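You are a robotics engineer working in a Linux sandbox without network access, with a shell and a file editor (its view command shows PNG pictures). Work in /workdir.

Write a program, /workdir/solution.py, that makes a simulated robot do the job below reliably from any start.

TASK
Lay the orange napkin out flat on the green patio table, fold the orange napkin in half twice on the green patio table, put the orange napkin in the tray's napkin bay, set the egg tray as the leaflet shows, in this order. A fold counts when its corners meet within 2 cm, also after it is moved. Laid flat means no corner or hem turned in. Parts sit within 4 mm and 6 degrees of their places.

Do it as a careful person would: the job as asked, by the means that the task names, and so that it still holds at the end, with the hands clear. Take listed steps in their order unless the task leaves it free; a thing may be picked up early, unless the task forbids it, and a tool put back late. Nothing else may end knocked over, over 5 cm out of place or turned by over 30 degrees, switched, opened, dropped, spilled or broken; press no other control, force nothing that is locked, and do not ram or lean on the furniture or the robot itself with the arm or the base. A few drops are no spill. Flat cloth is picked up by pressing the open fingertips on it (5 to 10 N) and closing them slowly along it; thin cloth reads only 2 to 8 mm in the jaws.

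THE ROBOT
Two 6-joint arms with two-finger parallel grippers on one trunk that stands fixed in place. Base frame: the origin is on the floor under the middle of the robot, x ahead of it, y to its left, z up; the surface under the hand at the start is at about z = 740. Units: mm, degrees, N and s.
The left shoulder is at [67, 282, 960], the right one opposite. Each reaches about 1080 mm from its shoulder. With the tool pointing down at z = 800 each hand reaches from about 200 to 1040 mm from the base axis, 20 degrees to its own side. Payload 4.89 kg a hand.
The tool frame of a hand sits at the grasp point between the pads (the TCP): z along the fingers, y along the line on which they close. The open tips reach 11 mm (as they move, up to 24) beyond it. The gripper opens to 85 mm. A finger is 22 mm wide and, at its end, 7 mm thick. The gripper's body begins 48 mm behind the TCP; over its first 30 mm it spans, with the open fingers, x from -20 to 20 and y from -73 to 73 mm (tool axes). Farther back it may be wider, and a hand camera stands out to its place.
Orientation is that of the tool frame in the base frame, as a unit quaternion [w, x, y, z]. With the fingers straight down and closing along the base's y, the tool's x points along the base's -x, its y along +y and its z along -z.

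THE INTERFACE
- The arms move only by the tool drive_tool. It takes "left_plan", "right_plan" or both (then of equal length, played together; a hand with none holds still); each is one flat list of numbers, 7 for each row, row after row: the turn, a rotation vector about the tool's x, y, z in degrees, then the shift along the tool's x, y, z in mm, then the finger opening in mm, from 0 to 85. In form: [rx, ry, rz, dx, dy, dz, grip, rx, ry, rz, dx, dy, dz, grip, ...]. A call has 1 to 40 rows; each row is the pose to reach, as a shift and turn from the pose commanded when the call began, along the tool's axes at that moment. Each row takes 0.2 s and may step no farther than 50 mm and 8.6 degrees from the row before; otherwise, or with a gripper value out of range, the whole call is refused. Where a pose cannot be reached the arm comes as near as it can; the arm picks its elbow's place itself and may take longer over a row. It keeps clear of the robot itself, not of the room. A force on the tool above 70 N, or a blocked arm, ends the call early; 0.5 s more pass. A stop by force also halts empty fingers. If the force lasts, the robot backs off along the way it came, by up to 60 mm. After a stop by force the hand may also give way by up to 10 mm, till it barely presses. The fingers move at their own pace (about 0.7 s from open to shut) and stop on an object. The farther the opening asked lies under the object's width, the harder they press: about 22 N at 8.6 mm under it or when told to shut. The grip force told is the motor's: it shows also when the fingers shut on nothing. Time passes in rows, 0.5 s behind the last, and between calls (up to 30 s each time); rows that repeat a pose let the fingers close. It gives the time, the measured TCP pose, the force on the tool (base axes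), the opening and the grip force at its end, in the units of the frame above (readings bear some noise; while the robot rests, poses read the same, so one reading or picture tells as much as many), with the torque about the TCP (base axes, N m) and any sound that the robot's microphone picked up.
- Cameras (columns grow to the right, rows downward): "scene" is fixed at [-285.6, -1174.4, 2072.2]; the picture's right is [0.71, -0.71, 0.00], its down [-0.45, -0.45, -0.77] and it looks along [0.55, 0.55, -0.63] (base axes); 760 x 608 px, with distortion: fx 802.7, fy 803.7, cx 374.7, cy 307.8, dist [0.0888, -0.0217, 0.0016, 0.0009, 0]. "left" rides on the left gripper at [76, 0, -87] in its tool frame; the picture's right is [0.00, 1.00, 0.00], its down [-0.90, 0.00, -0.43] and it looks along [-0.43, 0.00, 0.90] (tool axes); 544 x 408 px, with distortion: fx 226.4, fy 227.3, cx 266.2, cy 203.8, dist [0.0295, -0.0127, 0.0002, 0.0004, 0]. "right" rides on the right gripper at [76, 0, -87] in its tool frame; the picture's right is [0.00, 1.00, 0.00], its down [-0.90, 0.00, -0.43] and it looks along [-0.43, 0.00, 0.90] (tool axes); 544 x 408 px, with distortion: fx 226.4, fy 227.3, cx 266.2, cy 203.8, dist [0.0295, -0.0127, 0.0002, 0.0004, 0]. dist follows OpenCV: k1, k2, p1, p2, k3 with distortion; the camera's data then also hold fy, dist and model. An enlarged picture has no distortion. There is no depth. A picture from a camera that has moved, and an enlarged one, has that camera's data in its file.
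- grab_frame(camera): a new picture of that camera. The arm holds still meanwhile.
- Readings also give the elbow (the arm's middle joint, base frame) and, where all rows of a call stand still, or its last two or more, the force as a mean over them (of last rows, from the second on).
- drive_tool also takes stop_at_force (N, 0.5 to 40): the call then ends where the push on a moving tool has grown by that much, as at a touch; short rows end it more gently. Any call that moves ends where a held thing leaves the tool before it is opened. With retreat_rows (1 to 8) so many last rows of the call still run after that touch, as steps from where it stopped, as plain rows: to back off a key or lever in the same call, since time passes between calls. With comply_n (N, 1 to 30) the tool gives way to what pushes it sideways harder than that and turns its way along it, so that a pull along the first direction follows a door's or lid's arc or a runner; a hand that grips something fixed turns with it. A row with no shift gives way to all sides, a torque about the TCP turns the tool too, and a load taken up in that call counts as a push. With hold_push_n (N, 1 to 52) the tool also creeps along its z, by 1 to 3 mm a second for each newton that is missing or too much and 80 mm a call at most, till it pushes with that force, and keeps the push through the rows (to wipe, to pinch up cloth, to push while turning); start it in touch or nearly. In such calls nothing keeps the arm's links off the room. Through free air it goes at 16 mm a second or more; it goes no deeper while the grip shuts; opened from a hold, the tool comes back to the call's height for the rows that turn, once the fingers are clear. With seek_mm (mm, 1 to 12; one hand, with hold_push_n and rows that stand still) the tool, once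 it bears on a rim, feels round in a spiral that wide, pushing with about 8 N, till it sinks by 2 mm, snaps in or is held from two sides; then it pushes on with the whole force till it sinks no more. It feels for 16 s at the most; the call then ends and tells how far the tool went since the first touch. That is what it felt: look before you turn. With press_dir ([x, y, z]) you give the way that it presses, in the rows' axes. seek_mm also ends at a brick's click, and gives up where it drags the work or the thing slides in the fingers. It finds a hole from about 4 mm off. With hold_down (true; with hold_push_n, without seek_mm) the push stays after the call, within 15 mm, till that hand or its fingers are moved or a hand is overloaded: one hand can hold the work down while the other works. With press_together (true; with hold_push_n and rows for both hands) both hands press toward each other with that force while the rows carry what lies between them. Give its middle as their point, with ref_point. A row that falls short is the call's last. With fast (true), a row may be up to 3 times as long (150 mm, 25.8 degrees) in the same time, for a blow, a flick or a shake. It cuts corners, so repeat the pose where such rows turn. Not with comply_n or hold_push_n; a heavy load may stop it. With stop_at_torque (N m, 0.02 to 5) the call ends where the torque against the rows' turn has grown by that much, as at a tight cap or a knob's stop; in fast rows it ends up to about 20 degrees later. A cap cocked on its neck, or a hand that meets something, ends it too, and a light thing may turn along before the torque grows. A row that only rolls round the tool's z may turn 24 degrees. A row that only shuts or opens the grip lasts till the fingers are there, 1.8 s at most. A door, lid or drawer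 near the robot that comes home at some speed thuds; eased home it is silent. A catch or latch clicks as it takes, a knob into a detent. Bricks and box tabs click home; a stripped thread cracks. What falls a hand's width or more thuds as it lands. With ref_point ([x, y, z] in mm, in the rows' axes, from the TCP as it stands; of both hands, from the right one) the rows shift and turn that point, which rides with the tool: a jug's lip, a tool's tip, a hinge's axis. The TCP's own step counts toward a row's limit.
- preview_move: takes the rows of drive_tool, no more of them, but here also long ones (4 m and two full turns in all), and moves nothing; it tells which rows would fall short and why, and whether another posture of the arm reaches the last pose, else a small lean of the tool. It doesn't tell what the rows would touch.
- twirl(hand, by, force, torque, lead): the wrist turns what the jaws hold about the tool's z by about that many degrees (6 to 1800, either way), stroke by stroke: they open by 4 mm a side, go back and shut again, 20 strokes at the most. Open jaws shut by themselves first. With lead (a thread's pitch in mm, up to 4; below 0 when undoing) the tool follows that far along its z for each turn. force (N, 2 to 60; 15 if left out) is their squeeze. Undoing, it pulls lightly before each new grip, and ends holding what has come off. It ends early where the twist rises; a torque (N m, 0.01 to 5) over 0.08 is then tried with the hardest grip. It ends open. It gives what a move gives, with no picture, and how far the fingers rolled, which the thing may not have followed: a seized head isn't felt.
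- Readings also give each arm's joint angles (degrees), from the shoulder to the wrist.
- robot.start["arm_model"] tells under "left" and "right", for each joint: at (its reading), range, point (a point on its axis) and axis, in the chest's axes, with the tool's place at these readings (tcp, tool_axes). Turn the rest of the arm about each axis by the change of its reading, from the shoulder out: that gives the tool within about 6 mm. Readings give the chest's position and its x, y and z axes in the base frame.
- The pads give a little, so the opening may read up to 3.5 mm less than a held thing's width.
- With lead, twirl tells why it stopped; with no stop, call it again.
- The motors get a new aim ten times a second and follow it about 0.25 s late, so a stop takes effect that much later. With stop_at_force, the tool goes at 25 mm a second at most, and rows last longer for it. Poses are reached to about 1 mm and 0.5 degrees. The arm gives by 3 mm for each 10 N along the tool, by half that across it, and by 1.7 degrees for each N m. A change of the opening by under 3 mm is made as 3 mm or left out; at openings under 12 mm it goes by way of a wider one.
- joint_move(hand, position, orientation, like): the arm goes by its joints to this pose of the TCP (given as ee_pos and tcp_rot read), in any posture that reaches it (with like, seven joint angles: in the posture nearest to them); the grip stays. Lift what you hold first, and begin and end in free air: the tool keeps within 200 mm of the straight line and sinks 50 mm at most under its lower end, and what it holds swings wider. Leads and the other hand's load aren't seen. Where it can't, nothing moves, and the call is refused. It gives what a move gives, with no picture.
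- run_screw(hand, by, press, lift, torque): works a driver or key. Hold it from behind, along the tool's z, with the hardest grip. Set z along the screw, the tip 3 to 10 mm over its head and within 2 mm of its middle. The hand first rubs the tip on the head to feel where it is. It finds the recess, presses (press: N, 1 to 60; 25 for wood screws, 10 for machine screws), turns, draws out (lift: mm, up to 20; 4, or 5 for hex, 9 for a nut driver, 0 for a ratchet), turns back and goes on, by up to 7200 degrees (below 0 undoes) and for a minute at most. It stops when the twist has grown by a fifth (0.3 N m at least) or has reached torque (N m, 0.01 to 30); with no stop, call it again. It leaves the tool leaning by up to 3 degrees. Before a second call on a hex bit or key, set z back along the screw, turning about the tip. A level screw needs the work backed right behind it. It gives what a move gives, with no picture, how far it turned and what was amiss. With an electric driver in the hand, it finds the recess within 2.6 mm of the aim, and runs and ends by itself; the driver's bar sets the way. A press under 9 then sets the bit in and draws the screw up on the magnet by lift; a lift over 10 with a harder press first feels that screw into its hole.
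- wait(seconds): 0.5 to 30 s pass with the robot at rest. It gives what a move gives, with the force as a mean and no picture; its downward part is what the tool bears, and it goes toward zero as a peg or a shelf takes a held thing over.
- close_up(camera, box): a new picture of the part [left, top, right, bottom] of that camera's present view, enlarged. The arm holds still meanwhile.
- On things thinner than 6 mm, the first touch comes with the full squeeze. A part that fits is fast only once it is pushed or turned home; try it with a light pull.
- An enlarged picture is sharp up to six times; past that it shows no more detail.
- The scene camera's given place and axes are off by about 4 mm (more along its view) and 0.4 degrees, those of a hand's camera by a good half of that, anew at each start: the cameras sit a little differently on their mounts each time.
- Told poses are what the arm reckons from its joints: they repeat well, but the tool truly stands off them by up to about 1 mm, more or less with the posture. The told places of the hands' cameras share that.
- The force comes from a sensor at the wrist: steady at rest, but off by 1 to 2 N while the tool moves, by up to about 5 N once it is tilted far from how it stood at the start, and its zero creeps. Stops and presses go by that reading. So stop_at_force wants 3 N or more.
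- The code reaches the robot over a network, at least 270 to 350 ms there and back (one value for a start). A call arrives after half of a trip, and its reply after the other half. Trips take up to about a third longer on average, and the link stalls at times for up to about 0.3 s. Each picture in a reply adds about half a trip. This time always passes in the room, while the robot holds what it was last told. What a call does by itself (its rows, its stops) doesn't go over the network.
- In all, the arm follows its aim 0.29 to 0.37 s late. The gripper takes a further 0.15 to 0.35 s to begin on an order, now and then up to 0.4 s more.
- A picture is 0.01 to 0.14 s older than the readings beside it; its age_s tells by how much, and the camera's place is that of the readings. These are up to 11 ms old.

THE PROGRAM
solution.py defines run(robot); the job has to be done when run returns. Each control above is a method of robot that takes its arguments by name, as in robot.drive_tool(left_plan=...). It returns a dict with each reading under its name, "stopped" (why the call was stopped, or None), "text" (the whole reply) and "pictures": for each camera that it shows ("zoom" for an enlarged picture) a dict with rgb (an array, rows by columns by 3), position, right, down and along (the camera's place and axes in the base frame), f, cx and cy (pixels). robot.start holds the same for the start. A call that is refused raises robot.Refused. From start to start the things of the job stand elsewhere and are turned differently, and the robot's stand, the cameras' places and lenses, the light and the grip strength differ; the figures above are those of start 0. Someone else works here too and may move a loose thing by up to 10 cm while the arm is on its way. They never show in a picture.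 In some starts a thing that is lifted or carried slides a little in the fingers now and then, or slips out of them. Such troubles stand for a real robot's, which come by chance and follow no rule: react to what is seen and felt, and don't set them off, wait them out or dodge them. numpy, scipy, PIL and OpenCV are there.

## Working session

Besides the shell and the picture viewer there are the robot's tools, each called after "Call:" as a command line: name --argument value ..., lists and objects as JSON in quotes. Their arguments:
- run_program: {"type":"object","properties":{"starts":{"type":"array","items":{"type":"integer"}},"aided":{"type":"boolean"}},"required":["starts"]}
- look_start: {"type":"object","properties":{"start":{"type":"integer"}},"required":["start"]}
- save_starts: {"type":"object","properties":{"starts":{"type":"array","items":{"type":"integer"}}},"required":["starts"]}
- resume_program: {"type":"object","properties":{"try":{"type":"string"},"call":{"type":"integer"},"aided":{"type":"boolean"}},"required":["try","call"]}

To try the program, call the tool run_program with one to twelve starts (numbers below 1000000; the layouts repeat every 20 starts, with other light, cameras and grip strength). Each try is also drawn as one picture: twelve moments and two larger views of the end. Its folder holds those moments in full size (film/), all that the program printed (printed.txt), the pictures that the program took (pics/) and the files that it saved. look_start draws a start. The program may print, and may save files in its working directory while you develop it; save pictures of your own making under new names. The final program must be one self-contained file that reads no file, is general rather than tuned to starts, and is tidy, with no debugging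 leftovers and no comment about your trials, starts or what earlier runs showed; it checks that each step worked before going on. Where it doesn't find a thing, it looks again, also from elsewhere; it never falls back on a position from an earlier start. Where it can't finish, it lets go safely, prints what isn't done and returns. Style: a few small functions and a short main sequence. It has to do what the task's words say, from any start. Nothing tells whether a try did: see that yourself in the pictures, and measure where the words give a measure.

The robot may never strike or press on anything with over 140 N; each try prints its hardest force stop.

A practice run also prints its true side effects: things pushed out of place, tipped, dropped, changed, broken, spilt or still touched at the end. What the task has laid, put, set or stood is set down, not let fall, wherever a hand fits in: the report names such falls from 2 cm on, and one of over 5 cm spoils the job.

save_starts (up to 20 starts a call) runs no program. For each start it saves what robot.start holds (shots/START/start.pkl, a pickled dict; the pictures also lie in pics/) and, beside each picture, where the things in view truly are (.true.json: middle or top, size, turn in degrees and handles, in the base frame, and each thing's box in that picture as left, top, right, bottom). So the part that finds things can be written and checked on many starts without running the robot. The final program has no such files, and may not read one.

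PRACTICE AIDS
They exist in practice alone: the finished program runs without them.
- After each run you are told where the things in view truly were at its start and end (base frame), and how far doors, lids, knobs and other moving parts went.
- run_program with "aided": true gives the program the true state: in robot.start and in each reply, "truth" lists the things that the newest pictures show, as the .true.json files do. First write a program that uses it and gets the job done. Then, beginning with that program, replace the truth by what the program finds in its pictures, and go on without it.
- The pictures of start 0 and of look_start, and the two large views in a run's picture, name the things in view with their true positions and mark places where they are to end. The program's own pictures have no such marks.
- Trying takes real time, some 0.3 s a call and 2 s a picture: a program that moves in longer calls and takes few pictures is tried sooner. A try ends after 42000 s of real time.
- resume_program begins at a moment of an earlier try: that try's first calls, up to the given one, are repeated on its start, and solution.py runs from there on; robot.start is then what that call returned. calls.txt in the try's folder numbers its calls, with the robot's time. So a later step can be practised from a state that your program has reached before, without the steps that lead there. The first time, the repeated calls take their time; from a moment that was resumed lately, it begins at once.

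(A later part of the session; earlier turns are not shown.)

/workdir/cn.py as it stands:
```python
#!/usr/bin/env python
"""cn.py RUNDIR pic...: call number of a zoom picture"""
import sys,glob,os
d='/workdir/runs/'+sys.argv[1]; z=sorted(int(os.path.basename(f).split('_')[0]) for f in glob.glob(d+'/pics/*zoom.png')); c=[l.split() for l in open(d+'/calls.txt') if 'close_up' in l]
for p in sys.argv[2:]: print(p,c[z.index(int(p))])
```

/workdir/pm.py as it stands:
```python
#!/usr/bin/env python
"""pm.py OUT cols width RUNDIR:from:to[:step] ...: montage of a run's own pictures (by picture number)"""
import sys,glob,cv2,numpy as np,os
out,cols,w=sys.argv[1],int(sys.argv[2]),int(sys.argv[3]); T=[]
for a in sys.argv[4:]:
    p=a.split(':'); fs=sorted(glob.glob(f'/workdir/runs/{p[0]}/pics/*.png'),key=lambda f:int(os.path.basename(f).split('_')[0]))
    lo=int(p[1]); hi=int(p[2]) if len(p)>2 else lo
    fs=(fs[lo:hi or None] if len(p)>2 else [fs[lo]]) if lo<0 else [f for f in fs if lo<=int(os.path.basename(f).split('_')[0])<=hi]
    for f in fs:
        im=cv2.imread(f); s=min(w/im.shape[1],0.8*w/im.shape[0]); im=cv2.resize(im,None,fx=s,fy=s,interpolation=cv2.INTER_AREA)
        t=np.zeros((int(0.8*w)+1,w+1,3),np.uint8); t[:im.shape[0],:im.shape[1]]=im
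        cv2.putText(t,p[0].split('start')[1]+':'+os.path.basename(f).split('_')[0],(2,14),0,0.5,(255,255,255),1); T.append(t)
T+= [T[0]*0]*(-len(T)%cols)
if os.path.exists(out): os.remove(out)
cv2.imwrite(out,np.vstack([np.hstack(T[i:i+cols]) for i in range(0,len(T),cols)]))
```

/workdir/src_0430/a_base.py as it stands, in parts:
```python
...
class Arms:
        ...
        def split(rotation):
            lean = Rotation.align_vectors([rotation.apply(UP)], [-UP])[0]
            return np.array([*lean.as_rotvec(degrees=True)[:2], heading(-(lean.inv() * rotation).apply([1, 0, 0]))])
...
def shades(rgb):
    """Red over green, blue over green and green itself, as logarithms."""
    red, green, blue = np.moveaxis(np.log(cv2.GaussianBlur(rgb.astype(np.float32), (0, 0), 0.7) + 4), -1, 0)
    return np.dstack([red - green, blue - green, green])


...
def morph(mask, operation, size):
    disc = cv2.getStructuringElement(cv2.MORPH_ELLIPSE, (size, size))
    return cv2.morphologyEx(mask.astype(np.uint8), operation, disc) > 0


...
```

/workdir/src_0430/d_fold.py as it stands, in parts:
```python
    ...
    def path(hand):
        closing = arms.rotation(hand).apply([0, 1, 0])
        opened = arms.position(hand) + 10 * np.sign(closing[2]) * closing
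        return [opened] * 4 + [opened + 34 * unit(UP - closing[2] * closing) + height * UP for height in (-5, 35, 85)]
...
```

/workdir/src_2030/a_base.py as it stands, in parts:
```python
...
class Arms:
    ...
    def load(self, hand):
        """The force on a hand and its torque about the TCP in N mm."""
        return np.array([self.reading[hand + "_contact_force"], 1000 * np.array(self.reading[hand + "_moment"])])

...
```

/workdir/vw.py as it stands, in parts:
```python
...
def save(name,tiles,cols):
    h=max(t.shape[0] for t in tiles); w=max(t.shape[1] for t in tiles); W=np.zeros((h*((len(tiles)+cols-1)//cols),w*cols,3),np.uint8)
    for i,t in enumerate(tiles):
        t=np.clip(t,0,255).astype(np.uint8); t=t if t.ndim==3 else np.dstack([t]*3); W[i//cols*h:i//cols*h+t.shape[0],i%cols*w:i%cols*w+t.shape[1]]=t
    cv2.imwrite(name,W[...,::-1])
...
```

View /workdir/v/a.png

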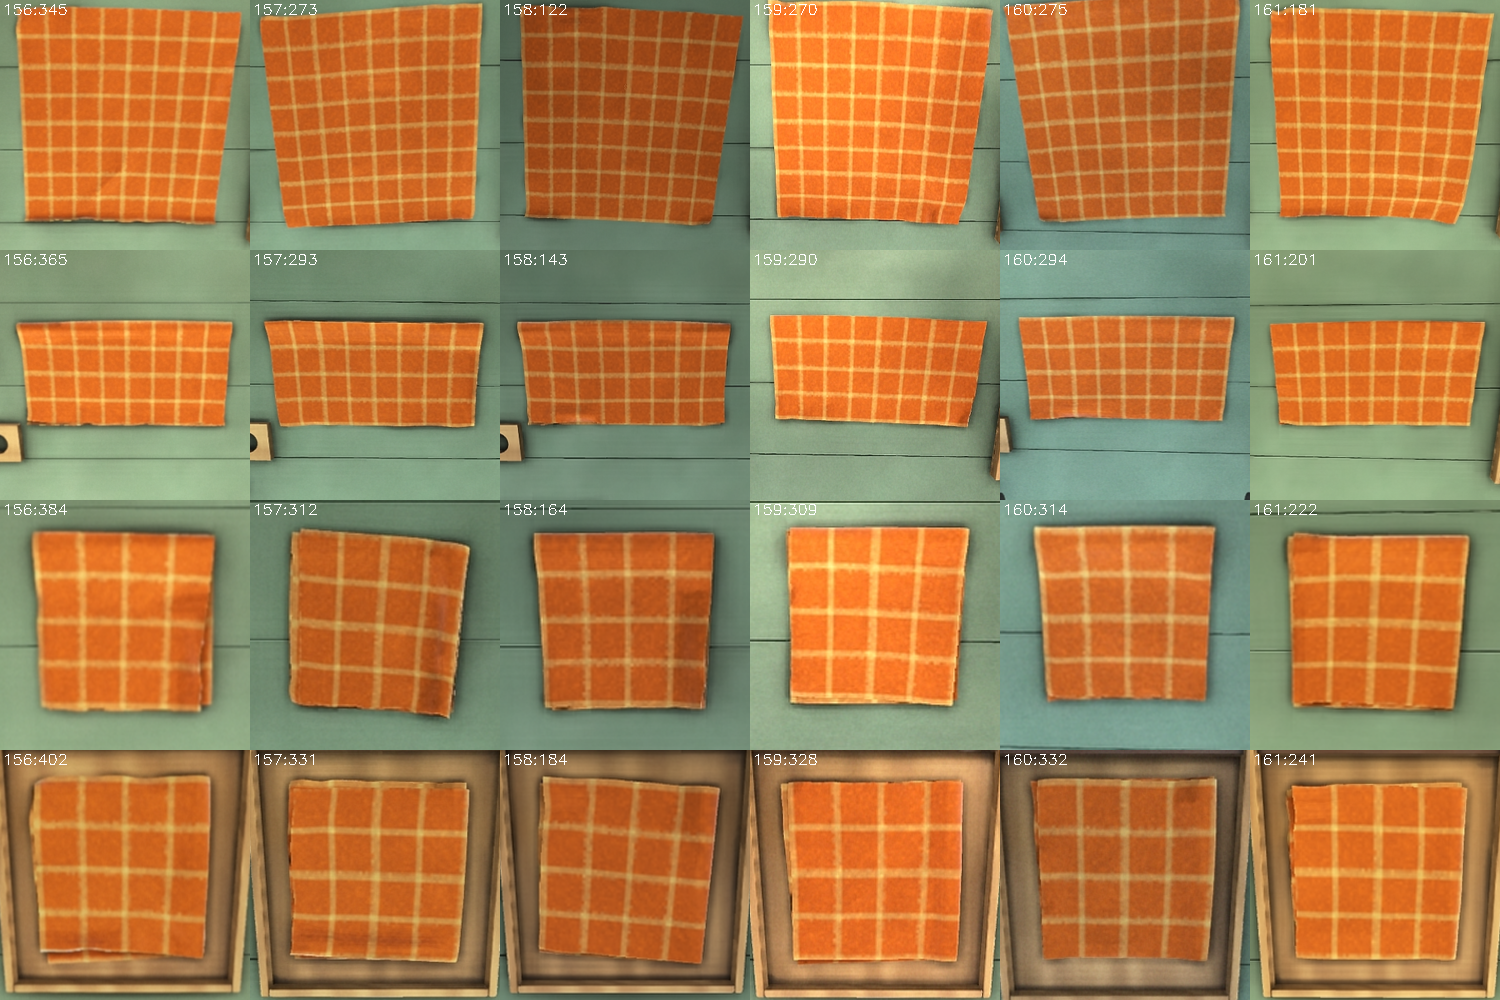

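View /workdir/v/b.png

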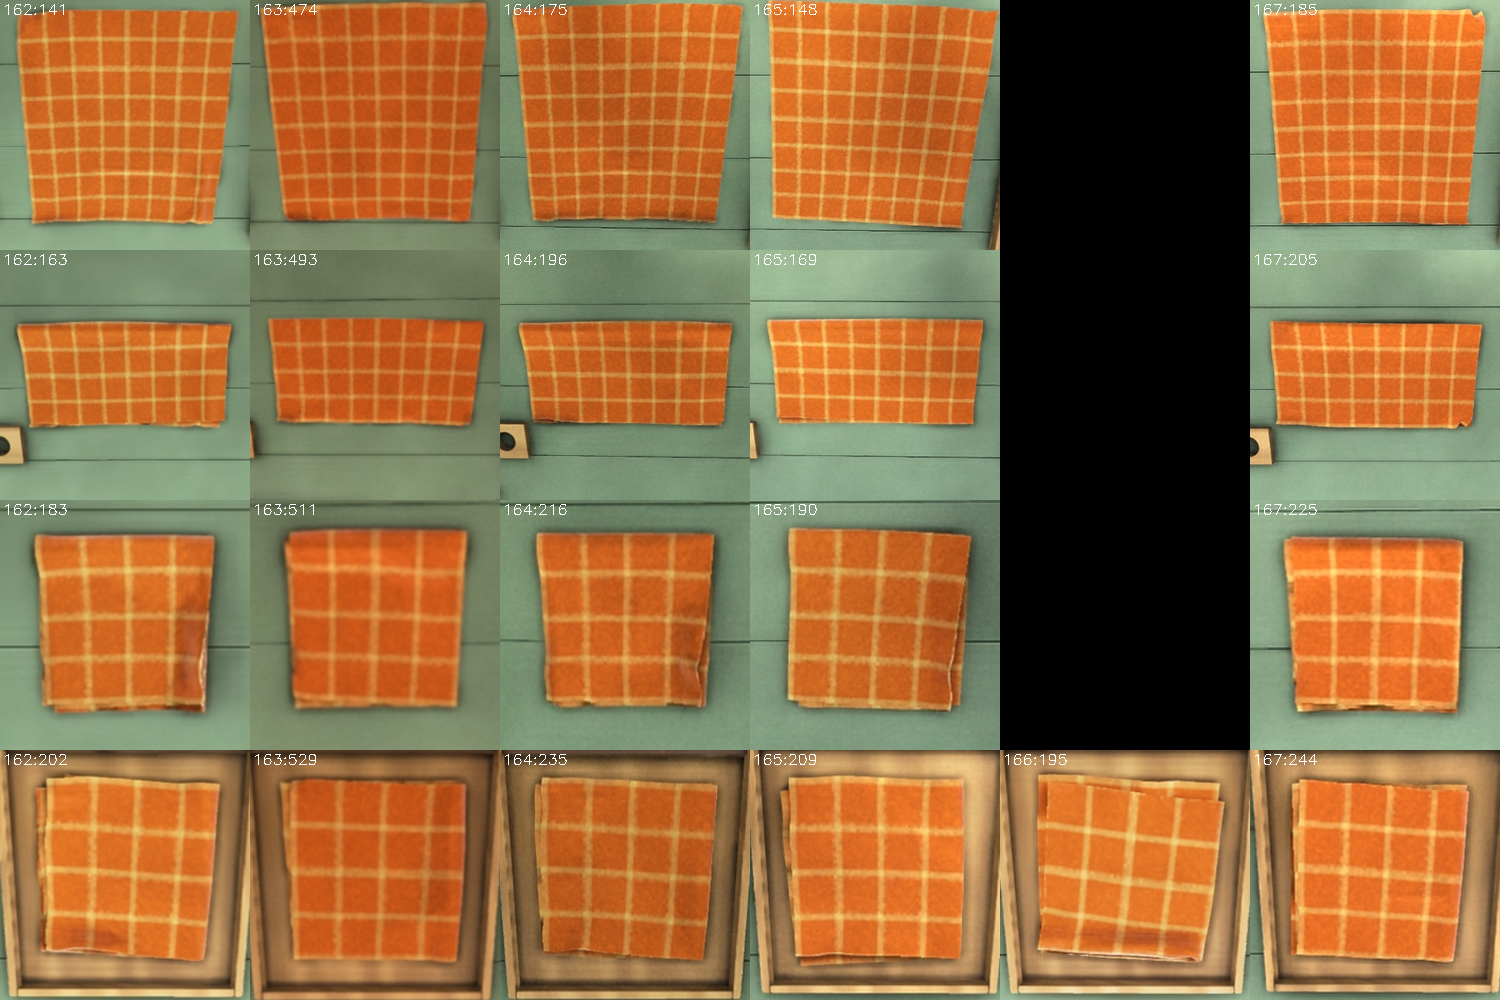

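```bash
cd /workdir && cat cr.py; ls runs/054_start167/pics | sort -n | sed -n 40,90p | grep png | tr '\n' ' '; cat vw.py
```

```text
#!/usr/bin/env python
"""cr.py OUT cols size halfwidth_mm RUN:pic ...: crops round the napkin from a run's own pictures"""
exec(open('/workdir/vw.py').read())
import os
out,cols,S,R=sys.argv[1],int(sys.argv[2]),int(sys.argv[3]),float(sys.argv[4]); T=[]
for a in sys.argv[5:]:
    r,n=a.split(':'); r=r.replace('/','_start'); f=glob.glob(f'/workdir/runs/{r}/pics/{int(n):03d}_*.png')[0]; v=json.load(open(f[:-3]+'json')); im=cv2.imread(f)[...,::-1].copy()
    s=shades(im); m=morph((s[...,0]-s[...,1]>1.05)&(s[...,0]>0.45),cv2.MORPH_OPEN,7); m=morph(m,cv2.MORPH_CLOSE,25)
    c=max(cv2.findContours(m.astype(np.uint8),0,1)[0],key=cv2.contourArea); x,y,w,h=cv2.boundingRect(c); k=int(v['f']*R/(v['position'][2]-745))
    t=cv2.resize(cv2.getRectSubPix(im,(2*k,2*k),(x+w/2,y+h/2)),(S,S),interpolation=cv2.INTER_CUBIC); cv2.putText(t,a,(2,14),0,.5,(255,255,255),1); T.append(t)
if os.path.exists(out): os.remove(out)
save(out,T,cols)
098_zoom.png 110_zoom.png 122_zoom.png 136_zoom.png 145_zoom.png 153_zoom.png 169_zoom.png 178_zoom.png 185_zoom.png 194_zoom.png 205_zoom.png 214_zoom.png 225_zoom.png 232_zoom.png 244_zoom.png 247_zoom.png 249_zoom.png 258_zoom.png 261_zoom.png 271_zoom.png 273_zoom.png 283_zoom.png 285_zoom.png 296_zoom.png 298_zoom.png 300_zoom.png import pickle,glob,sys
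exec(open('/workdir/src/a_base.py').read())
def loadv(f):
    d=pickle.load(open(f,'rb')); d['rgb']=cv2.imdecode(np.frombuffer(d['png'],np.uint8),1)[...,::-1].copy()
    for k in ('position','right','down','along'): d[k]=np.array(d[k],float)
    return d
import json
def trueT(start):
    return np.array([x for x in json.load(open(f'/workdir/shots/{start%20}/pics/000_scene.true.json'))['things'] if 'table' in x['name']][0]['top'])
def save(name,tiles,cols):
    h=max(t.shape[0] for t in tiles); w=max(t.shape[1] for t in tiles); W=np.zeros((h*((len(tiles)+cols-1)//cols),w*cols,3),np.uint8)
    for i,t in enumerate(tiles):
        t=np.clip(t,0,255).astype(np.uint8); t=t if t.ndim==3 else np.dstack([t]*3); W[i//cols*h:i//cols*h+t.shape[0],i%cols*w:i%cols*w+t.shape[1]]=t
    cv2.imwrite(name,W[...,::-1])
def green_of(start,hand):
    return table_colour(cv2.imread(f'/workdir/shots/{start%20}/pics/000_{hand}.png')[...,::-1])
def src(*names):
    for n in names: exec(open(f'/workdir/src/{n}.py').read(),globals())
def log(*a): pass
def rnd(v,n=0): return np.round(np.array(v,float),n).tolist()
```

```bash
cd /workdir && ./pm.py v/a.png 3 520 054_start167:136:205
```

```text
(no output)
```

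View /workdir/v/a.png

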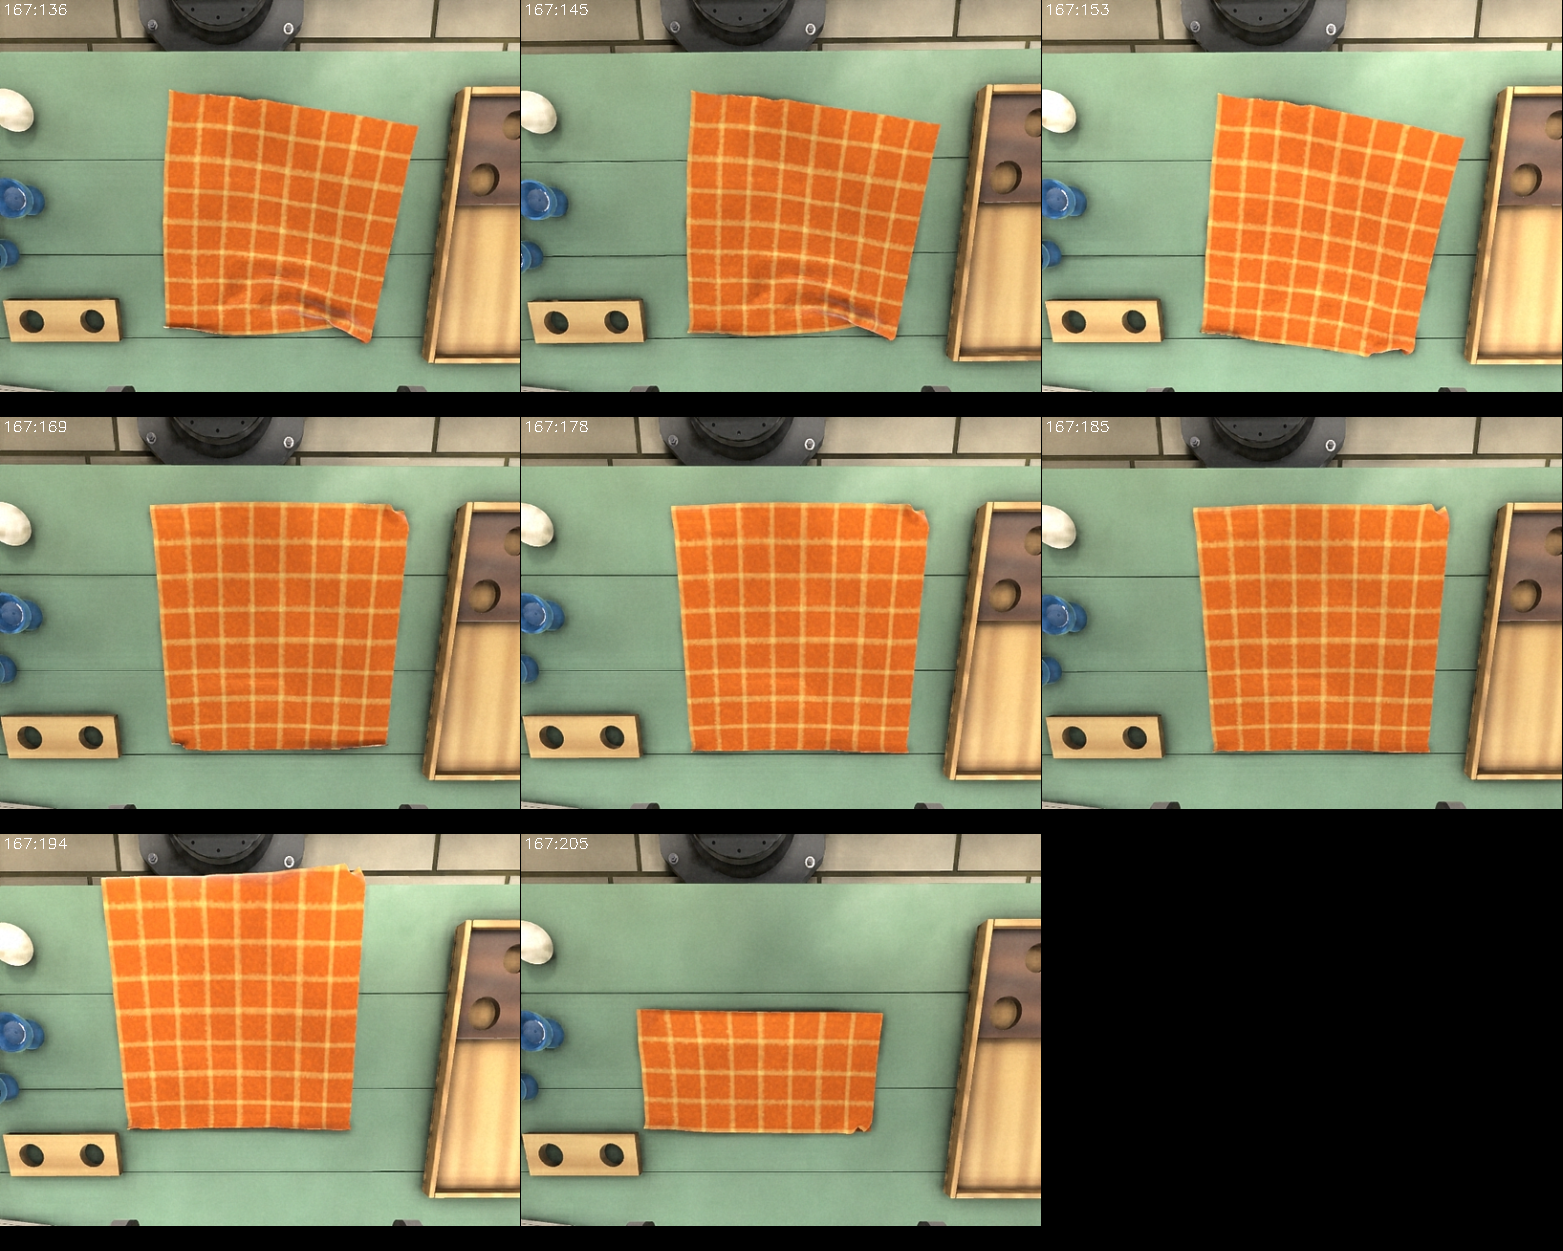

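```bash
cd /workdir && cat dec4.py; cat src/dev.py; cat e18.py; cat xlib3.py; cat x15.py; cat mk.sh; grep -n "log(" src/c_cloth.py src/d_fold.py
```

```text
#!/usr/bin/env python
"""dec4.py [-a] RUNDIRS: the neat checks beside the true corner gaps"""
import sys,re,json,numpy as np,itertools
flat='-a' in sys.argv
for d in [a for a in sys.argv[1:] if a!='-a']:
    L=open(d+'/log.txt').read().split('\n'); print('==',d.split('/')[-1],*[l.strip() for l in L if l.startswith(('   front','UNFIN'))],L[-2].split()[0],*re.findall(r'r=\d+',L[-2]))
    c=None; extra=[]
    for l in L:
        m=re.search(r'\[\[-?\d+, -?\d+, \d+\].*?\]\]',l)
        if l.startswith('#'):
            n=l.split()[0]
            if m: c=np.array(json.loads(m.group(0)))
            if 'STOP' in l and 'touch' not in l.split('STOP')[1]: extra.append(f"{n}{l.split()[1]}:{l.split('STOP')[1][1:60]}")
            if l.split()[1]=='take_overhang' and re.search(r' w[0-9]\.',l): extra.append('w'+','.join(re.findall(r' w([\d.]+)',l)))
        if l.startswith('   fold'): extra.append('b'+l.split()[-1])
        if l.startswith('   sheet'): sh=re.sub(r'area|gap|turn.*|,','',l[9:])
        if l.startswith('   neat'):
            k=int(l.split()[1]); D=np.linalg.norm(c[:,None]-c[None],axis=2)
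            if k==0:
                if not flat: last=n; continue
                t='z'+str(c[:,2]-740)
            elif k==1:
                p=min((((0,1),(2,3)),((0,3),(1,2)),((0,2),(1,3))),key=lambda p:max(D[a] for a in p)); p=sorted(p,key=lambda a:c[a[0],1])
                t=f"flat{last} "+' '.join(f"{D[a]:.0f}{np.abs(c[a[0]]-c[a[1]])}" for a in p)
            else: t=f"**{D.max():.0f}{np.ptp(c,axis=0)}"
            print(' ',n,k,t,'|',sh,re.sub(r',| sc.*','',l[10:]),*extra); extra=[]
    if extra: print('   ',*extra)


# ================= DEV
import time as _t, pickle as _pk
_LOG = open('log.txt', 'a')
def log(*a): print(*a, file=_LOG, flush=True)
def truth(rep, name): return [t for t in rep.get('truth', []) if t['name'] == name]
def rnd(v, n=0): return np.round(np.array(v, float), n).tolist() if n else np.round(np.array(v, float)).astype(int).tolist()
class Spy:
    def __init__(s, r):
        s.r = r; s.start = dict(r.start); s.Refused = r.Refused; s.n = 0; s.limit = 1e9; s.t0 = _t.time(); s.last_truth = r.start; s.now = r.start
        if 'left_ee_pos' not in s.start: s.start.update({k: v for k, v in s.wait(seconds=0.5).items() if k != 'pictures'})
        if not all(c in (s.start.get('pictures') or {}) for c in ('left', 'right', 'scene')):
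            pics = {}; tr = []
            for c in ('left', 'right', 'scene'):
                rep = s.grab_frame(camera=c); pics[c] = rep['pictures'][c]; tr += rep.get('truth') or []
            s.start['pictures'] = pics; s.start['truth'] = tr
    def __getattr__(s, name):
        def call(**kw):
            if _t.time() - s.t0 > s.limit: s.limit = 1e9; raise Unfinished('dev time limit')
            rep = getattr(s.r, name)(**kw); s.n += 1
            import sys
            f = sys._getframe(1); names = []
            while f and len(names) < 2:
                if f.f_code.co_name not in ('play', 'move', 'go', 'picture', 'wrap', '<lambda>'): names.append(f.f_code.co_name)
                f = f.f_back
            if 'time' in rep:
                s.now = rep
                hs = [h for h in HANDS if h + '_plan' in kw] or HANDS
                log(f"#{s.n} {names[0]} t={rep['time']} r={_t.time()-s.t0:.0f}", *[f"{h[0].upper()}{rnd(rep[h+'_ee_pos'],1)} F{rnd(rep[h+'_contact_force'],1)} w{rep[h+'_width']} g{rep[h+'_grasp_force']}" for h in hs], ('STOP ' + rep['stopped'][:100].replace('the force on the tool changed by as much as was asked','touch').split('; the comm')[0].split('; the c')[0]) if rep['stopped'] else '',
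                    *([str(rnd(truth(rep, 'orange napkin')[0]['own_corners']))] if truth(rep, 'orange napkin') and names[0] not in ('bring', 'release', 'withdraw', 'pick', 'carry', 'lower', 'seat', 'see_lean') else []), *([f"M{rnd(rep[h+'_moment'],2)}" for h in hs] if names[0] == 'pinch' else []),
                    *[l[:200] for l in rep['text'].split('\n') if not any(l.startswith(k) for k in ('time', 'left_', 'right_', 'chest', 'left joints', 'right joints', 'stopped'))])
            else:
                nap = truth(rep, 'orange napkin'); s.last_truth = rep
                log(f"#{s.n} {names[0]} {name}", *([rnd(nap[0]['own_corners']), nap[0]['lies_open'], nap[0]['top_z']] if nap else []))
                for k, p in rep['pictures'].items():
                    near = [(t['name'], rnd(t['centre']), t.get('tilt'), t.get('yaw')) for t in rep.get('truth') or [] if 'tilt' in t and dist(t['centre'], p['position']) < 60]
                    if near and p['position'][2] < 1050: log('   TRUE', *near)
                    d = {a: b for a, b in p.items() if a != 'rgb'}; d['truth'] = rep.get('truth'); d['who'] = names; d['green'] = table_colour(s.start['pictures'][kw['camera']]['rgb']) if 'green' not in s.start and kw['camera'] in (s.start.get('pictures') or {}) else None; d['cam'] = kw.get('camera'); d['tcp'] = {h: (s.now[h + '_ee_pos'], s.now[h + '_tcp_rot']) for h in HANDS}
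                    d['png'] = cv2.imencode('.png', np.ascontiguousarray(p['rgb'][..., ::-1]))[1].tobytes()
                    _pk.dump(d, open(f'v{s.n:03d}.pkl', 'wb'))
            return rep
        return call
def true_T(rep):
    for name, key, off in (('green patio table', 'top', (0, 0)), ('egg tray', 'centre', (-142, 338)), ("tray's napkin bay", 'top', (-81, 338))):
        if truth(rep, name): return np.array([*(np.array(truth(rep, name)[0][key][:2]) - off), 740.0])
def run(robot):
    robot=Spy(robot); arms=Arms(robot); site=None
    try:
        site=Site(arms); calibrate_left(arms,site); clear_lane(arms,site); feel_front(arms,site)
        robot.limit=4500
        stow_napkin(arms,site); robot.limit=1e9; print('napkin done',robot.n)

    except Unfinished as e: log('UNFINISHED',e); print(e)
    robot.limit=1e9; leave(arms,site)
class XSite:
    def __init__(s,T): s.front,s.lane=T[0]-355,T[1]+10; s.spread=np.array([.88*s.front+246,s.lane]); s.tray=Tray(np.array(T)+[-142,338],0,(0,0)); s.things=[]
def SNAP(arms): pass
def begin(robot,T,err=None):
    robot=Spy(robot); arms=Arms(robot); site=XSite(T)
    for h,e in (err or {}).items(): arms.mount_error[h]=tool(90).inv().apply(at(np.array(e)/2,0))
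    return robot,arms,site
def corners(arms):
    return np.array(truth(arms.robot.now,'orange napkin')[0]['own_corners'],float)
def spread(arms,tag=''):
    c=corners(arms); d=c[:,None]-c[None]
    print(tag,str(rnd(c)).replace(' ',''),'xy',round(np.linalg.norm(d[...,:2],axis=2).max()),'3d',round(np.linalg.norm(d,axis=2).max()),'top',truth(arms.robot.now,'orange napkin')[0]['top_z'])
def ridge(arms,hand,xy,yaw,opening=30,push=7):
    def pose(w,z): return by_tip(at(xy,TABLE_Z+z),tool(yaw),w,w)
    arms.move({hand:pose(opening,130)},{hand:pose(opening,36)}); arms.go(hand,*pose(opening,-6),step=4,stop_at_force=3.5)
    fl=arms.position(hand)[2]-pose(opening,0)[0][2]
    arms.play({hand:[pose(w,fl) for w in [opening]*3+[*np.linspace(opening,0,9)[1:],0]]},hold_push_n=push)
    arms.move({hand:(arms.position(hand)+.5*UP,None,None)},rest=2)
def side_shot(arms,hand,point,yaw,lean=45,d=170,half=45):
    lean=min(lean,60)
    rotation=tool(yaw,lean-25,yaw); m=arms.mount[hand]
    arms.bring(hand,(point-rotation.apply(m['position']+d*unit(m['along']-.25*m['down'])),rotation,OPEN))
    return arms.picture(hand,box_points(point[:2]-half,point[:2]+half,point[2]))
def hang_fold(arms,site,sheet):
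    ax,ay=sheet.axes; near=RIGHT if sheet.middle[1]>105 else LEFT; far=OTHER[near]
    pn=(sheet.corners[-1,-1]+sheet.corners[-1,1])/2; pf=(sheet.corners[1,-1]+sheet.corners[1,1])/2
    yaw=closing_yaw(ax,90); arms.go(far,*park_pose(far))
    pinch(arms,{near:(pn,-ax,yaw)},2)
    tn=pn+32*ax; tf=pf-17*ax
    def N(dy,z,lean=0): return by_tip(at(tn+dy*ay,TABLE_Z+z),leaning(yaw,45*ax-lean*ay))
    def F(dy,z,lean=0): return by_tip(at(tf+dy*ay,TABLE_Z+z),leaning(closing_yaw(ay,0),-lean*ay))
    arms.move({near:(arms.position(near)+7*UP,None,None)},{near:N(0,12)})
    ridge(arms,far,tf,closing_yaw(ay,0))
    P=lambda *a:{near:N(*a),far:F(*a)}
    arms.move(P(0,30),P(0,185),step=15,rest=2); arms.robot.grab_frame(camera='scene')
    arms.move(P(-130,185),step=20,rest=3)
    arms.move(P(-95,150),P(-40,110,8),P(20,62,20),P(65,28,30),P(85,14,30),step=15)
    arms.robot.grab_frame(camera='scene')
    arms.move({h:(None,None,24) for h in HANDS},rest=2)
    arms.move(*({h:(arms.position(h)-d*arms.rotation(h).apply(UP)+z*UP,None,None) for h in HANDS} for d,z in((30,0),(60,50))),step=20)
def carry2(arms,site,point,normal,lead,back,yaw0,hang,deeper=0):
    """grip, turn so that `normal` becomes heading `lead`, lay into the bay; back = napkin middle from the grip point, in (normal, across) axes"""
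    yaw=closing_yaw(normal,yaw0); h0=heading(normal); out=direction(lead); turn=wrapped(lead-h0)
    pinch(arms,{LEFT:(point,normal,yaw)},4,deeper); spread(arms,'pinched w%s'%arms.width(LEFT))
    start=arms.position(LEFT)[:2]; end=site.tray.bay-back[0]*out-back[1]*across(out)-(flap(4)+deeper-4)*out
    def pose(xy,z,lean,f=1): return {LEFT:by_tip(at(xy,TABLE_Z+z),tool(yaw+f*turn,lean,h0+f*turn+180))}
    far=end-(hang+110)*out
    arms.move(pose(start,30,5,0),pose(start+15*normal,hang*.6,15,0),pose(start+15*normal,hang+25,15,.1),pose(far,hang+25,15),step=20,rest=3); spread(arms,'hanging')
    arms.move(*(pose(end-b*out,z,l) for b,z,l in((hang+70,hang-10,15),(hang*.75,hang*.62,15),(70,65,22),(35,36,25),(0,22,25))),step=18); spread(arms,'laid')
    slip_off(arms,[LEFT],28)
def after(arms,site):
    let_go(arms,site); see_bay(arms,site.tray); spread(arms,'BAY')
def touch(arms,hand,pose,push):
    """pose(z) -> lower till touch; gives floor offset"""
    arms.go(hand,*pose(-6),step=4,stop_at_force=3)
    return arms.position(hand)[2]-pose(0)[0][2]
def wipe(arms,hand,c,out,side,floor,yaw):
    P=lambda d,z:{hand:by_tip(at(c-d*out+12*side,floor+z),tool(yaw),0)}
    arms.move(P(60,90),P(60,18)); arms.move(P(52,11),P(30,8),P(14,7),step=6); arms.move(P(14,60),rest=2)
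def nudge(arms,hand,p,shift,floor,yaw,push=4):
    P=lambda xy,z:by_tip(at(xy,floor+z),tool(yaw),0)
    arms.move({hand:P(p,70)},{hand:P(p,16)}); fl=touch(arms,hand,lambda z:P(p,z),push)
    n=int(np.linalg.norm(shift)/3)+1
    arms.play({hand:[P(p+shift*k/n,fl) for k in [0,*range(n+1),n]]},hold_push_n=push)
    arms.move({hand:P(p+shift,60)},rest=2); log('floor',fl)
def iron(arms,hand,c,out,side,floor,yaw,w=34,close=20,inset=7,push=6):
    P=lambda d,z,g:by_tip(at(c-(inset+d+w-g/2)*out+11*side,floor+z),tool(yaw),g,g)
    arms.move({hand:P(40,90,w)},{hand:P(40,18,w)}); arms.move({hand:P(34,11,w)},{hand:P(15,8,w)},{hand:P(0,7,w)},step=6)
    fl=touch(arms,hand,lambda z:P(0,z,w),push)
    gs=[w]*3+[*np.linspace(w,w-close,6)[1:]]+[w-close]*3
    arms.play({hand:[P(0,fl,g) for g in gs]},hold_push_n=push); arms.picture(hand,box_points(c-40,c+60,floor+8))
    fl=arms.position(hand)[2]-P(0,0,w-close)[0][2]
    arms.play({hand:[P(0,fl,g) for g in [*np.linspace(w-close,w,6)[1:]]+[w]*3]},hold_push_n=push)
    arms.move({hand:P(0,60,w)},rest=2)
def press(arms,hand,xy,yaw,w,floor=TABLE_Z,push=12):
    P=lambda z:by_tip(at(xy,floor+z),tool(yaw),w,w)
    arms.move({hand:P(70)},{hand:P(22)}); arms.go(hand,*P(-4),step=4,stop_at_force=push); log('pressed to',round(arms.position(hand)[2]-P(0)[0][2],1))
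    arms.move({hand:P(50)})
def corner_drag(arms,site,s,H=60,deeper=4,lean=20,h0=45):
    n=unit(s.axes.sum(0)); yaw=closing_yaw(n,-45)
    pinch(arms,{LEFT:(s.corners[1,1]-5*n,n,yaw)},4,deeper); spread(arms,'pinched w%s'%arms.width(LEFT))
    d=unit(site.tray.axes.sum(0)); start=arms.position(LEFT)[:2]; end=site.tray.bay+(111-flap(4)-deeper)*d+3*across(-d)
    def pose(xy,z,l,h): return {LEFT:by_tip(at(xy,TABLE_Z+z),tool(h-90,l,h+180))}
    e=direction(52); A=end-240*e
    arms.move(pose(start,25,5,heading(n)),pose(start+30*direction(80),H-10,lean,60),pose((start+A)/2+[0,30],H,lean,75),pose(A,H+5,lean,60),step=20); spread(arms,'at rim w%s'%arms.width(LEFT))
    arms.move(pose(end-170*e,H+15,lean,52),pose(end-90*e,H+5,lean,52),pose(end-35*e,40,25,52),pose(end,22,25,52),step=18); spread(arms,'laid')
    slip_off(arms,[LEFT],28)
def scene(arms, p, half=110):
    v = arms.robot.start['pictures']['scene']; px = project(v, np.vstack([box_points(np.array(p[:2]) - half, np.array(p[:2]) + half, z) for z in (745, p[2])]))
    arms.robot.close_up(camera='scene', box=[int(x) for x in (*np.maximum(px.min(0),0), *np.minimum(px.max(0),[760,608]))])
CASES = {142: ((680, 120), 320.2), 136: ((730, 70), 369.8), 126: ((880, -80), 519.4), 139: ((730, -30), 369.7)}
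_to = take_overhang
def take_overhang(arms, grips, o):
    r = _to(arms, grips, o); spread(arms, ' gripped %s' % [(arms.width(h), r[h], grips[h][2]) for h in grips]); return r
def run(robot):
    s = Spy(robot); c = np.array(truth(s.last_truth, 'orange napkin')[0]['own_corners'])
    T, front = min(CASES.values(), key=lambda k: abs(k[1] + 140 - c[:, 0].mean()) + abs(k[0][1] + 10 - np.clip(k[0][1] + 10, -15, 55) - c[:, 1].mean()))
    robot = s; arms = Arms(robot); site = XSite(T); site.front = front
    sheet = see_napkin(arms, site); spread(arms, "flat")
    Fold(site, sheet, False, 0.0).make(arms); let_go(arms, site)
    sheet = see_napkin(arms, site); print(sheet.neat(1)); spread(arms, 'fold1')
    sheet = try_fold(arms, site, sheet, True); print(sheet.neat(2)); spread(arms, 'fold2')
    sheet = try_bay(arms, site, sheet); print(sheet.neat(3)); spread(arms, 'bay')
#!/bin/bash
# mk.sh [experiment files]: build solution.py; with an experiment the dev hooks are appended, without one the log lines are stripped
cd /workdir; if [ -z "$1" ]; then cat src/[a-z]_*.py | grep -vE '^\s*log\(' > solution.py; else cat src/[a-z]_*.py src/dev.py "$@" > solution.py; fi; python -m py_compile solution.py; date
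src/c_cloth.py:112:        log('   sheet', rnd(self.size), 'area', round(self.area / NAPKIN ** 2, 3), 'gap', round(self.gap), 'blunt', rnd([*self.blunt.values()]), 'turn', round(heading(ahead)), [rnd(c) for c in self.corners.values()])
src/c_cloth.py:141:        log('   neat', stage, 'dent', round(self.dent), 'short', rnd(short), 'sc', rnd([100 * c[1] for c in checks.values()]))
src/c_cloth.py:286:        log('   tail', rnd(tail.point), round(tail.angle), rnd(tail.lengths), round(dist(tail.point, arms.position(LEFT))))
src/c_cloth.py:304:    log('   neighbour', rnd(corner.point), round(corner.angle), rnd(corner.lengths), round(dist(corner.point, arms.position(LEFT))))
src/d_fold.py:89:            log('   fold', hand, rnd(near), rnd(far), round(bite))
```

```bash
cd /workdir && ./dec4.py runs/050_* | cut -c1-220 | head -120
```

```text
== 050_start105 front 423.75 419.8 #173 r=1355
  #137 1 flat#119 8[6 3 4] 7[6 4 0] | [160 324]  0.495  12 blunt [4 3 3 8]  dent 4 short [[2 0] [4 2]] b15 b16 w1.8,1.8
  #155 2 **11[9 7 2] | [160 161]  0.248  7 blunt [2 2 7 3]  dent 3 short [[3 4]] b16 b17 w2.1,2.1
  #172 3 **9[6 7 3] | [156 157]  0.235  9 blunt [3 2 7 3]  dent 6 short [[-2 5]] w3.8
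== 050_start111 front 318.5 320.2 #141 r=1112
  #105 1 flat#87 8[3 7 1] 5[0 4 3] | [161 322]  0.51  6 blunt [2 2 5 6]  dent 4 short [[4 1] [4 4]] b16 b17 w1.6,1.6
  #123 2 **4[3 4 2] | [160 164]  0.256  6 blunt [4 2 4 1]  dent 3 short [[2 -2]] b19 b16 w2.0,2.0
  #140 3 **6[5 4 1] | [163 158]  0.249  7 blunt [6 4 3 4]  dent 5 short [[-4 2]] w3.2
== 050_start121 front 374.0 370.0 #216 r=1472
  #180 1 flat#162 14[ 4  2 13] 4[3 3 1] | [160 324]  0.506  5 blunt [4 3 2 4]  dent 3 short [[0 0] [2 5]] b16 b15 w1.6,1.6
  #198 2 **11[ 7  3 10] | [162 161]  0.253  6 blunt [4 2 4 3]  dent 3 short [[3 2]] b20 b18 w2.0,2.4
  #215 3 **15[ 6 10 11] | [159 159]  0.242  6 blunt [3 3 4 3]  dent 5 short [[-3 5]] w3.2
== 050_start126 front 519.1493754119499 519.4 UNFINISHED dev time limit #676 r=4509
  #194 1 flat#174 7[1 7 1] 27[23  4 13] | [165 323]  0.507  16 blunt [2 3 2 16]  dent 7 short [[-2 2] [-10 7]] #101pinch:stopped in row 7 (right hand): the held thing left the tool b14 b14 w8.0,1.8 w7.3 w2.1
  #330 1 flat#312 10[3 9 2] 19[11 13  9] | [161 324]  0.509  11 blunt [4 5 3 10]  dent 4 short [[6 4] [4 3]] #269lay_across:stopped in row 3 (right hand): the held thing left the tool b15 b17 w1.8,1.8
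  #348 2 **17[12 17  2] | [162 165]  0.257  8 blunt [7 4 4 7]  dent 4 short [[18 -3]] b12 b12 w2.1,2.1
  #477 1 flat#459 9[5 7 2] 16[14  5  7] | [162 325]  0.509  10 blunt [3 3 3 8]  dent 5 short [[5 3] [4 3]] b15 b15 w1.8,1.8
  #503 2 **18[17 15  5] | [163 164]  0.256  9 blunt [5 8 5 4]  dent 4 short [[20 -3]] b10 b10 b17 b15 w2.1,2.4
  #571 1 flat#553 7[6 0 3] 27[23 12  7] | [162 324]  0.505  9 blunt [2 4 7 2]  dent 4 short [[6 -5] [3 3]] b15 b16 w1.8,1.8
  #597 2 **27[15 23  8] | [165 166]  0.261  9 blunt [6 5 5 3]  dent 4 short [[4 2]] b14 b16 b19 b22 w2.4,2.1
  #614 3 **104[44 95  6] | [165 194]  0.259  42 blunt [8 42 2 23]  dent 17 short [[-5 6]] w2.8
    b14 b17 w1.8,1.8
== 050_start132 front 471.49626086512876 470.3 #161 r=1180
  #125 1 flat#107 5[5 0 1] 1[0 1 1] | [160 323]  0.506  6 blunt [4 3 2 2]  dent 5 short [[2 5] [1 -1]] b16 b16 w1.7,1.7
  #143 2 **7[7 6 2] | [165 163]  0.26  9 blunt [3 3 6 8]  dent 3 short [[9 2]] b12 b12 w1.9,1.9
  #160 3 **7[6 5 3] | [159 160]  0.239  10 blunt [7 5 2 3]  dent 10 short [[-5 3]] w3.1
== 050_start133 front 370.25 369.5 #319 r=2253
  #124 1 flat#106 15[ 3 15  0] 15[14  6  0] | [164 327]  0.514  16 blunt [2 2 13 4]  dent 5 short [[5 -2] [4 3]] b16 b17 w1.5,1.5
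  #283 1 flat#265 9[4 3 8] 7[2 7 1] | [161 324]  0.505  7 blunt [4 2 3 4]  dent 5 short [[2 -6] [0 8]] b15 b16 w1.5,1.5
  #301 2 **17[ 8  7 13] | [165 166]  0.262  9 blunt [5 3 6 8]  dent 3 short [[2 4]] b19 b22 w2.0,2.0
  #318 3 **17[12  7 11] | [164 163]  0.254  9 blunt [6 5 7 4]  dent 7 short [[0 3]] w4.1
== 050_start136 front 370.25 369.8 #297 r=2173
  #148 1 flat#130 19[10 11 12] 6[4 4 2] | [159 322]  0.499  11 blunt [1 4 10 6]  dent 5 short [[-7 3] [0 2]] b15 b16 w1.6,2.0
  #166 2 **24[ 5 21 12] | [160 163]  0.251  7 blunt [7 4 5 6]  dent 4 short [[-2 19]] b18 b18 w2.0,2.0
  #261 1 flat#243 7[4 5 3] 5[5 0 2] | [158 320]  0.489  6 blunt [3 2 5 5]  dent 5 short [[3 5] [5 -2]] b14 b16 w1.6,1.6
  #279 2 **7[6 4 6] | [158 161]  0.248  5 blunt [4 3 4 2]  dent 4 short [[7 -3]] b14 b13 w2.3,2.0
  #296 3 **7[3 6 5] | [155 156]  0.231  12 blunt [12 2 1 2]  dent 6 short [[-4 9]] w3.1
== 050_start137 front 421.99993896484375 420.1 #178 r=1275
  #142 1 flat#124 11[5 7 7] 3[3 0 0] | [162 323]  0.498  9 blunt [3 3 6 1]  dent 7 short [[-3 -1] [1 2]] b15 b15 w1.7,1.7
  #160 2 **12[ 1 11  4] | [160 165]  0.256  6 blunt [3 3 3 5]  dent 3 short [[-2 12]] b18 b17 w1.9,1.9
  #177 3 **8[3 5 7] | [161 155]  0.237  9 blunt [9 4 4 2]  dent 9 short [[6 -2]] w4.1
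== 050_start139 front 374.75 369.7 #179 r=1281
  #135 1 flat#115 15[ 6  6 12] 8[2 8 1] | [161 324]  0.51  7 blunt [3 3 4 1]  dent 4 short [[-2 6] [-2 -2]] b14 b15 w1.6,9.9 w9.9 w1.6
  #161 2 **10[8 8 6] | [163 162]  0.258  7 blunt [7 3 3 2]  dent 2 short [[9 8]] b17 b14 b11 b10 w2.6,1.9
  #178 3 **11[5 9 6] | [162 164]  0.249  9 blunt [8 9 8 2]  dent 11 short [[4 9]] w3.2
== 050_start141 front 373.75 369.9 #380 r=2759
  #344 1 flat#326 9[5 0 7] 9[7 5 1] | [158 319]  0.488  8 blunt [3 3 5 6]  dent 4 short [[-1 -1] [-1 -1]] #93lay_across:stopped in row 4 (right hand): the held thing left the tool #105lay_tail:stopped in row 3 (left hand
  #362 2 **14[ 7 10  6] | [160 164]  0.25  8 blunt [3 3 8 4]  dent 4 short [[10 1]] b12 b13 w2.9,2.0
  #379 3 **16[11 10  8] | [158 162]  0.239  12 blunt [11 7 2 2]  dent 11 short [[-4 10]] w3.2
== 050_start142 front 323.25 320.2 #288 r=2307
  #159 1 flat#139 32[30 11  5] 10[8 6 0] | [169 323]  0.515  12 blunt [3 2 12 3]  dent 9 short [[1 11] [3 -1]] b15 b15 w1.7,6.8 w7.5 w1.7
  #252 1 flat#234 4[1 3 3] 9[7 5 2] | [160 323]  0.493  13 blunt [3 3 3 9]  dent 4 short [[-2 0] [1 5]] b14 b17 w1.7,1.7
  #270 2 **17[10  8 14] | [163 167]  0.26  13 blunt [3 4 9 13]  dent 4 short [[7 13]] b18 b19 w2.0,2.0
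  #287 3 **15[12 10 11] | [166 158]  0.249  9 blunt [8 5 6 2]  dent 10 short [[8 6]] w3.1
== 050_start143 front 421.4658176150248 419.9 #255 r=1671
  #219 1 flat#201 15[11  8  7] 3[1 3 1] | [160 323]  0.5  8 blunt [2 3 7 4]  dent 4 short [[3 -2] [-2 3]] b15 b16 w1.6,1.6
  #237 2 **15[11 12  4] | [162 168]  0.261  9 blunt [5 3 9 7]  dent 3 short [[6 3]] b18 b18 w1.9,1.9
  #254 3 **18[14 12  3] | [161 160]  0.241  10 blunt [5 3 8 4]  dent 5 short [[-3 5]] w2.9
```

```bash
cd /workdir && ./cn.py 054_start161 181 201 222 241; ./cn.py 054_start157 273 293 312 331;  ./cn.py 054_start162 141 163 183 202; ./cn.py 053_start155 215 235 263 282; sed -n 160,222p runs/054_start161/calls.txt | cut -c1-150; grep -n "" runs/054_start161/calls.txt | head -3
```

```text
181 ['146', '392.6', 's', 'close_up']
201 ['164', '444.9', 's', 'close_up']
222 ['182', '503.1', 's', 'close_up']
241 ['199', '565.7', 's', 'close_up']
273 ['228', '613.3', 's', 'close_up']
293 ['246', '666.8', 's', 'close_up']
312 ['264', '724.8', 's', 'close_up']
331 ['281', '784.7', 's', 'close_up']
141 ['109', '296.0', 's', 'close_up']
163 ['127', '350.7', 's', 'close_up']
183 ['145', '408.4', 's', 'close_up']
202 ['162', '469.9', 's', 'close_up']
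215 ['173', '471.9', 's', 'close_up']
235 ['191', '523.9', 's', 'close_up']
263 ['217', '603.7', 's', 'close_up']
282 ['234', '663.8', 's', 'close_up']
160 434.9 s drive_tool
161 436.9 s drive_tool
162 440.9 s drive_tool
163 444.6 s drive_tool
164 444.9 s close_up
165 450.1 s drive_tool
166 452.1 s drive_tool
167 453.8 s drive_tool
168 455.5 s drive_tool
169 462.5 s drive_tool
170 464.1 s drive_tool
171 467.3 s drive_tool
172 467.6 s close_up
173 472.8 s drive_tool
174 475.0 s drive_tool
175 481.9 s drive_tool
176 488.3 s drive_tool
177 490.1 s drive_tool
178 492.7 s drive_tool
179 494.6 s drive_tool
180 498.4 s drive_tool
181 502.8 s drive_tool
182 503.1 s close_up
183 507.9 s drive_tool
184 510.7 s drive_tool
185 519.7 s drive_tool
186 521.3 s drive_tool
187 524.1 s drive_tool
188 524.5 s close_up
189 529.5 s drive_tool
190 531.9 s drive_tool
191 538.4 s drive_tool
192 546.8 s drive_tool
193 552.9 s drive_tool
194 554.7 s drive_tool
195 557.3 s drive_tool
196 559.1 s drive_tool
197 561.9 s drive_tool
198 565.3 s drive_tool
199 565.7 s close_up
200 568.6 s drive_tool
201 568.9 s close_up
202 573.1 s drive_tool
203 573.5 s close_up
204 577.1 s drive_tool
205 580.0 s drive_tool
206 581.7 s drive_tool
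207 587.3 s drive_tool
208 590.7 s drive_tool
209 592.2 s drive_tool
210 594.0 s drive_tool
211 599.0 s drive_tool
212 599.3 s close_up
213 603.6 s drive_tool
214 603.9 s close_up
215 608.8 s drive_tool
216 611.8 s drive_tool
217 613.6 s drive_tool
218 618.7 s drive_tool
219 619.9 s drive_tool
220 623.3 s drive_tool
221 624.8 s drive_tool
222 626.6 s drive_tool
1:1 2.3 s drive_tool
2:2 2.6 s grab_frame
3:3 5.0 s drive_tool
```

```bash
cd /workdir && cat > cz.py <<'E'
#!/usr/bin/env python
"""cz.py OUT RUN/start:pic ...: the overhanging (nearest) corner of the napkin, enlarged"""
exec(open('/workdir/vw.py').read())
import os
T=[]
for a in sys.argv[2:]:
    r,n=a.split(':'); r=r.replace('/','_start'); f=glob.glob(f'/workdir/runs/{r}/pics/{int(n):03d}_*.png')[0]; v=json.load(open(f[:-3]+'json')); im=cv2.imread(f)[...,::-1].copy()
    s=shades(im); m=morph((s[...,0]-s[...,1]>1.05)&(s[...,0]>0.45),cv2.MORPH_OPEN,7); m=morph(m,cv2.MORPH_CLOSE,25)
    c=max(cv2.findContours(m.astype(np.uint8),0,1)[0],key=cv2.contourArea)[:,0]; p=c[c[:,1].argmin()]; k=int(v['f']*55/(v['position'][2]-745))
    t=cv2.resize(cv2.getRectSubPix(im,(2*k,2*k),(float(p[0]),float(p[1]+.6*k))),(255,255),interpolation=cv2.INTER_CUBIC); cv2.putText(t,a,(2,14),0,.5,(255,255,255),1); T.append(t)
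if os.path.exists(sys.argv[1]): os.remove(sys.argv[1])
save(sys.argv[1],T,6)
E
chmod +x cz.py; A=""; for d in runs/054_start* ; do s=${d##*start}; n=$(python - <<E
import glob,json,os
fs=sorted(glob.glob('$d/pics/*zoom.json'),key=lambda f:int(os.path.basename(f).split('_')[0]))
b=[i for i,f in enumerate(fs) if abs(json.load(open(f))['position'][2]-1166)<6]
print(os.path.basename(fs[b[-1]-1]).split('_')[0])
E
); A="$A 054/$s:$n"; done; ./cz.py v/a.png $A
```

```text
(no output)
```

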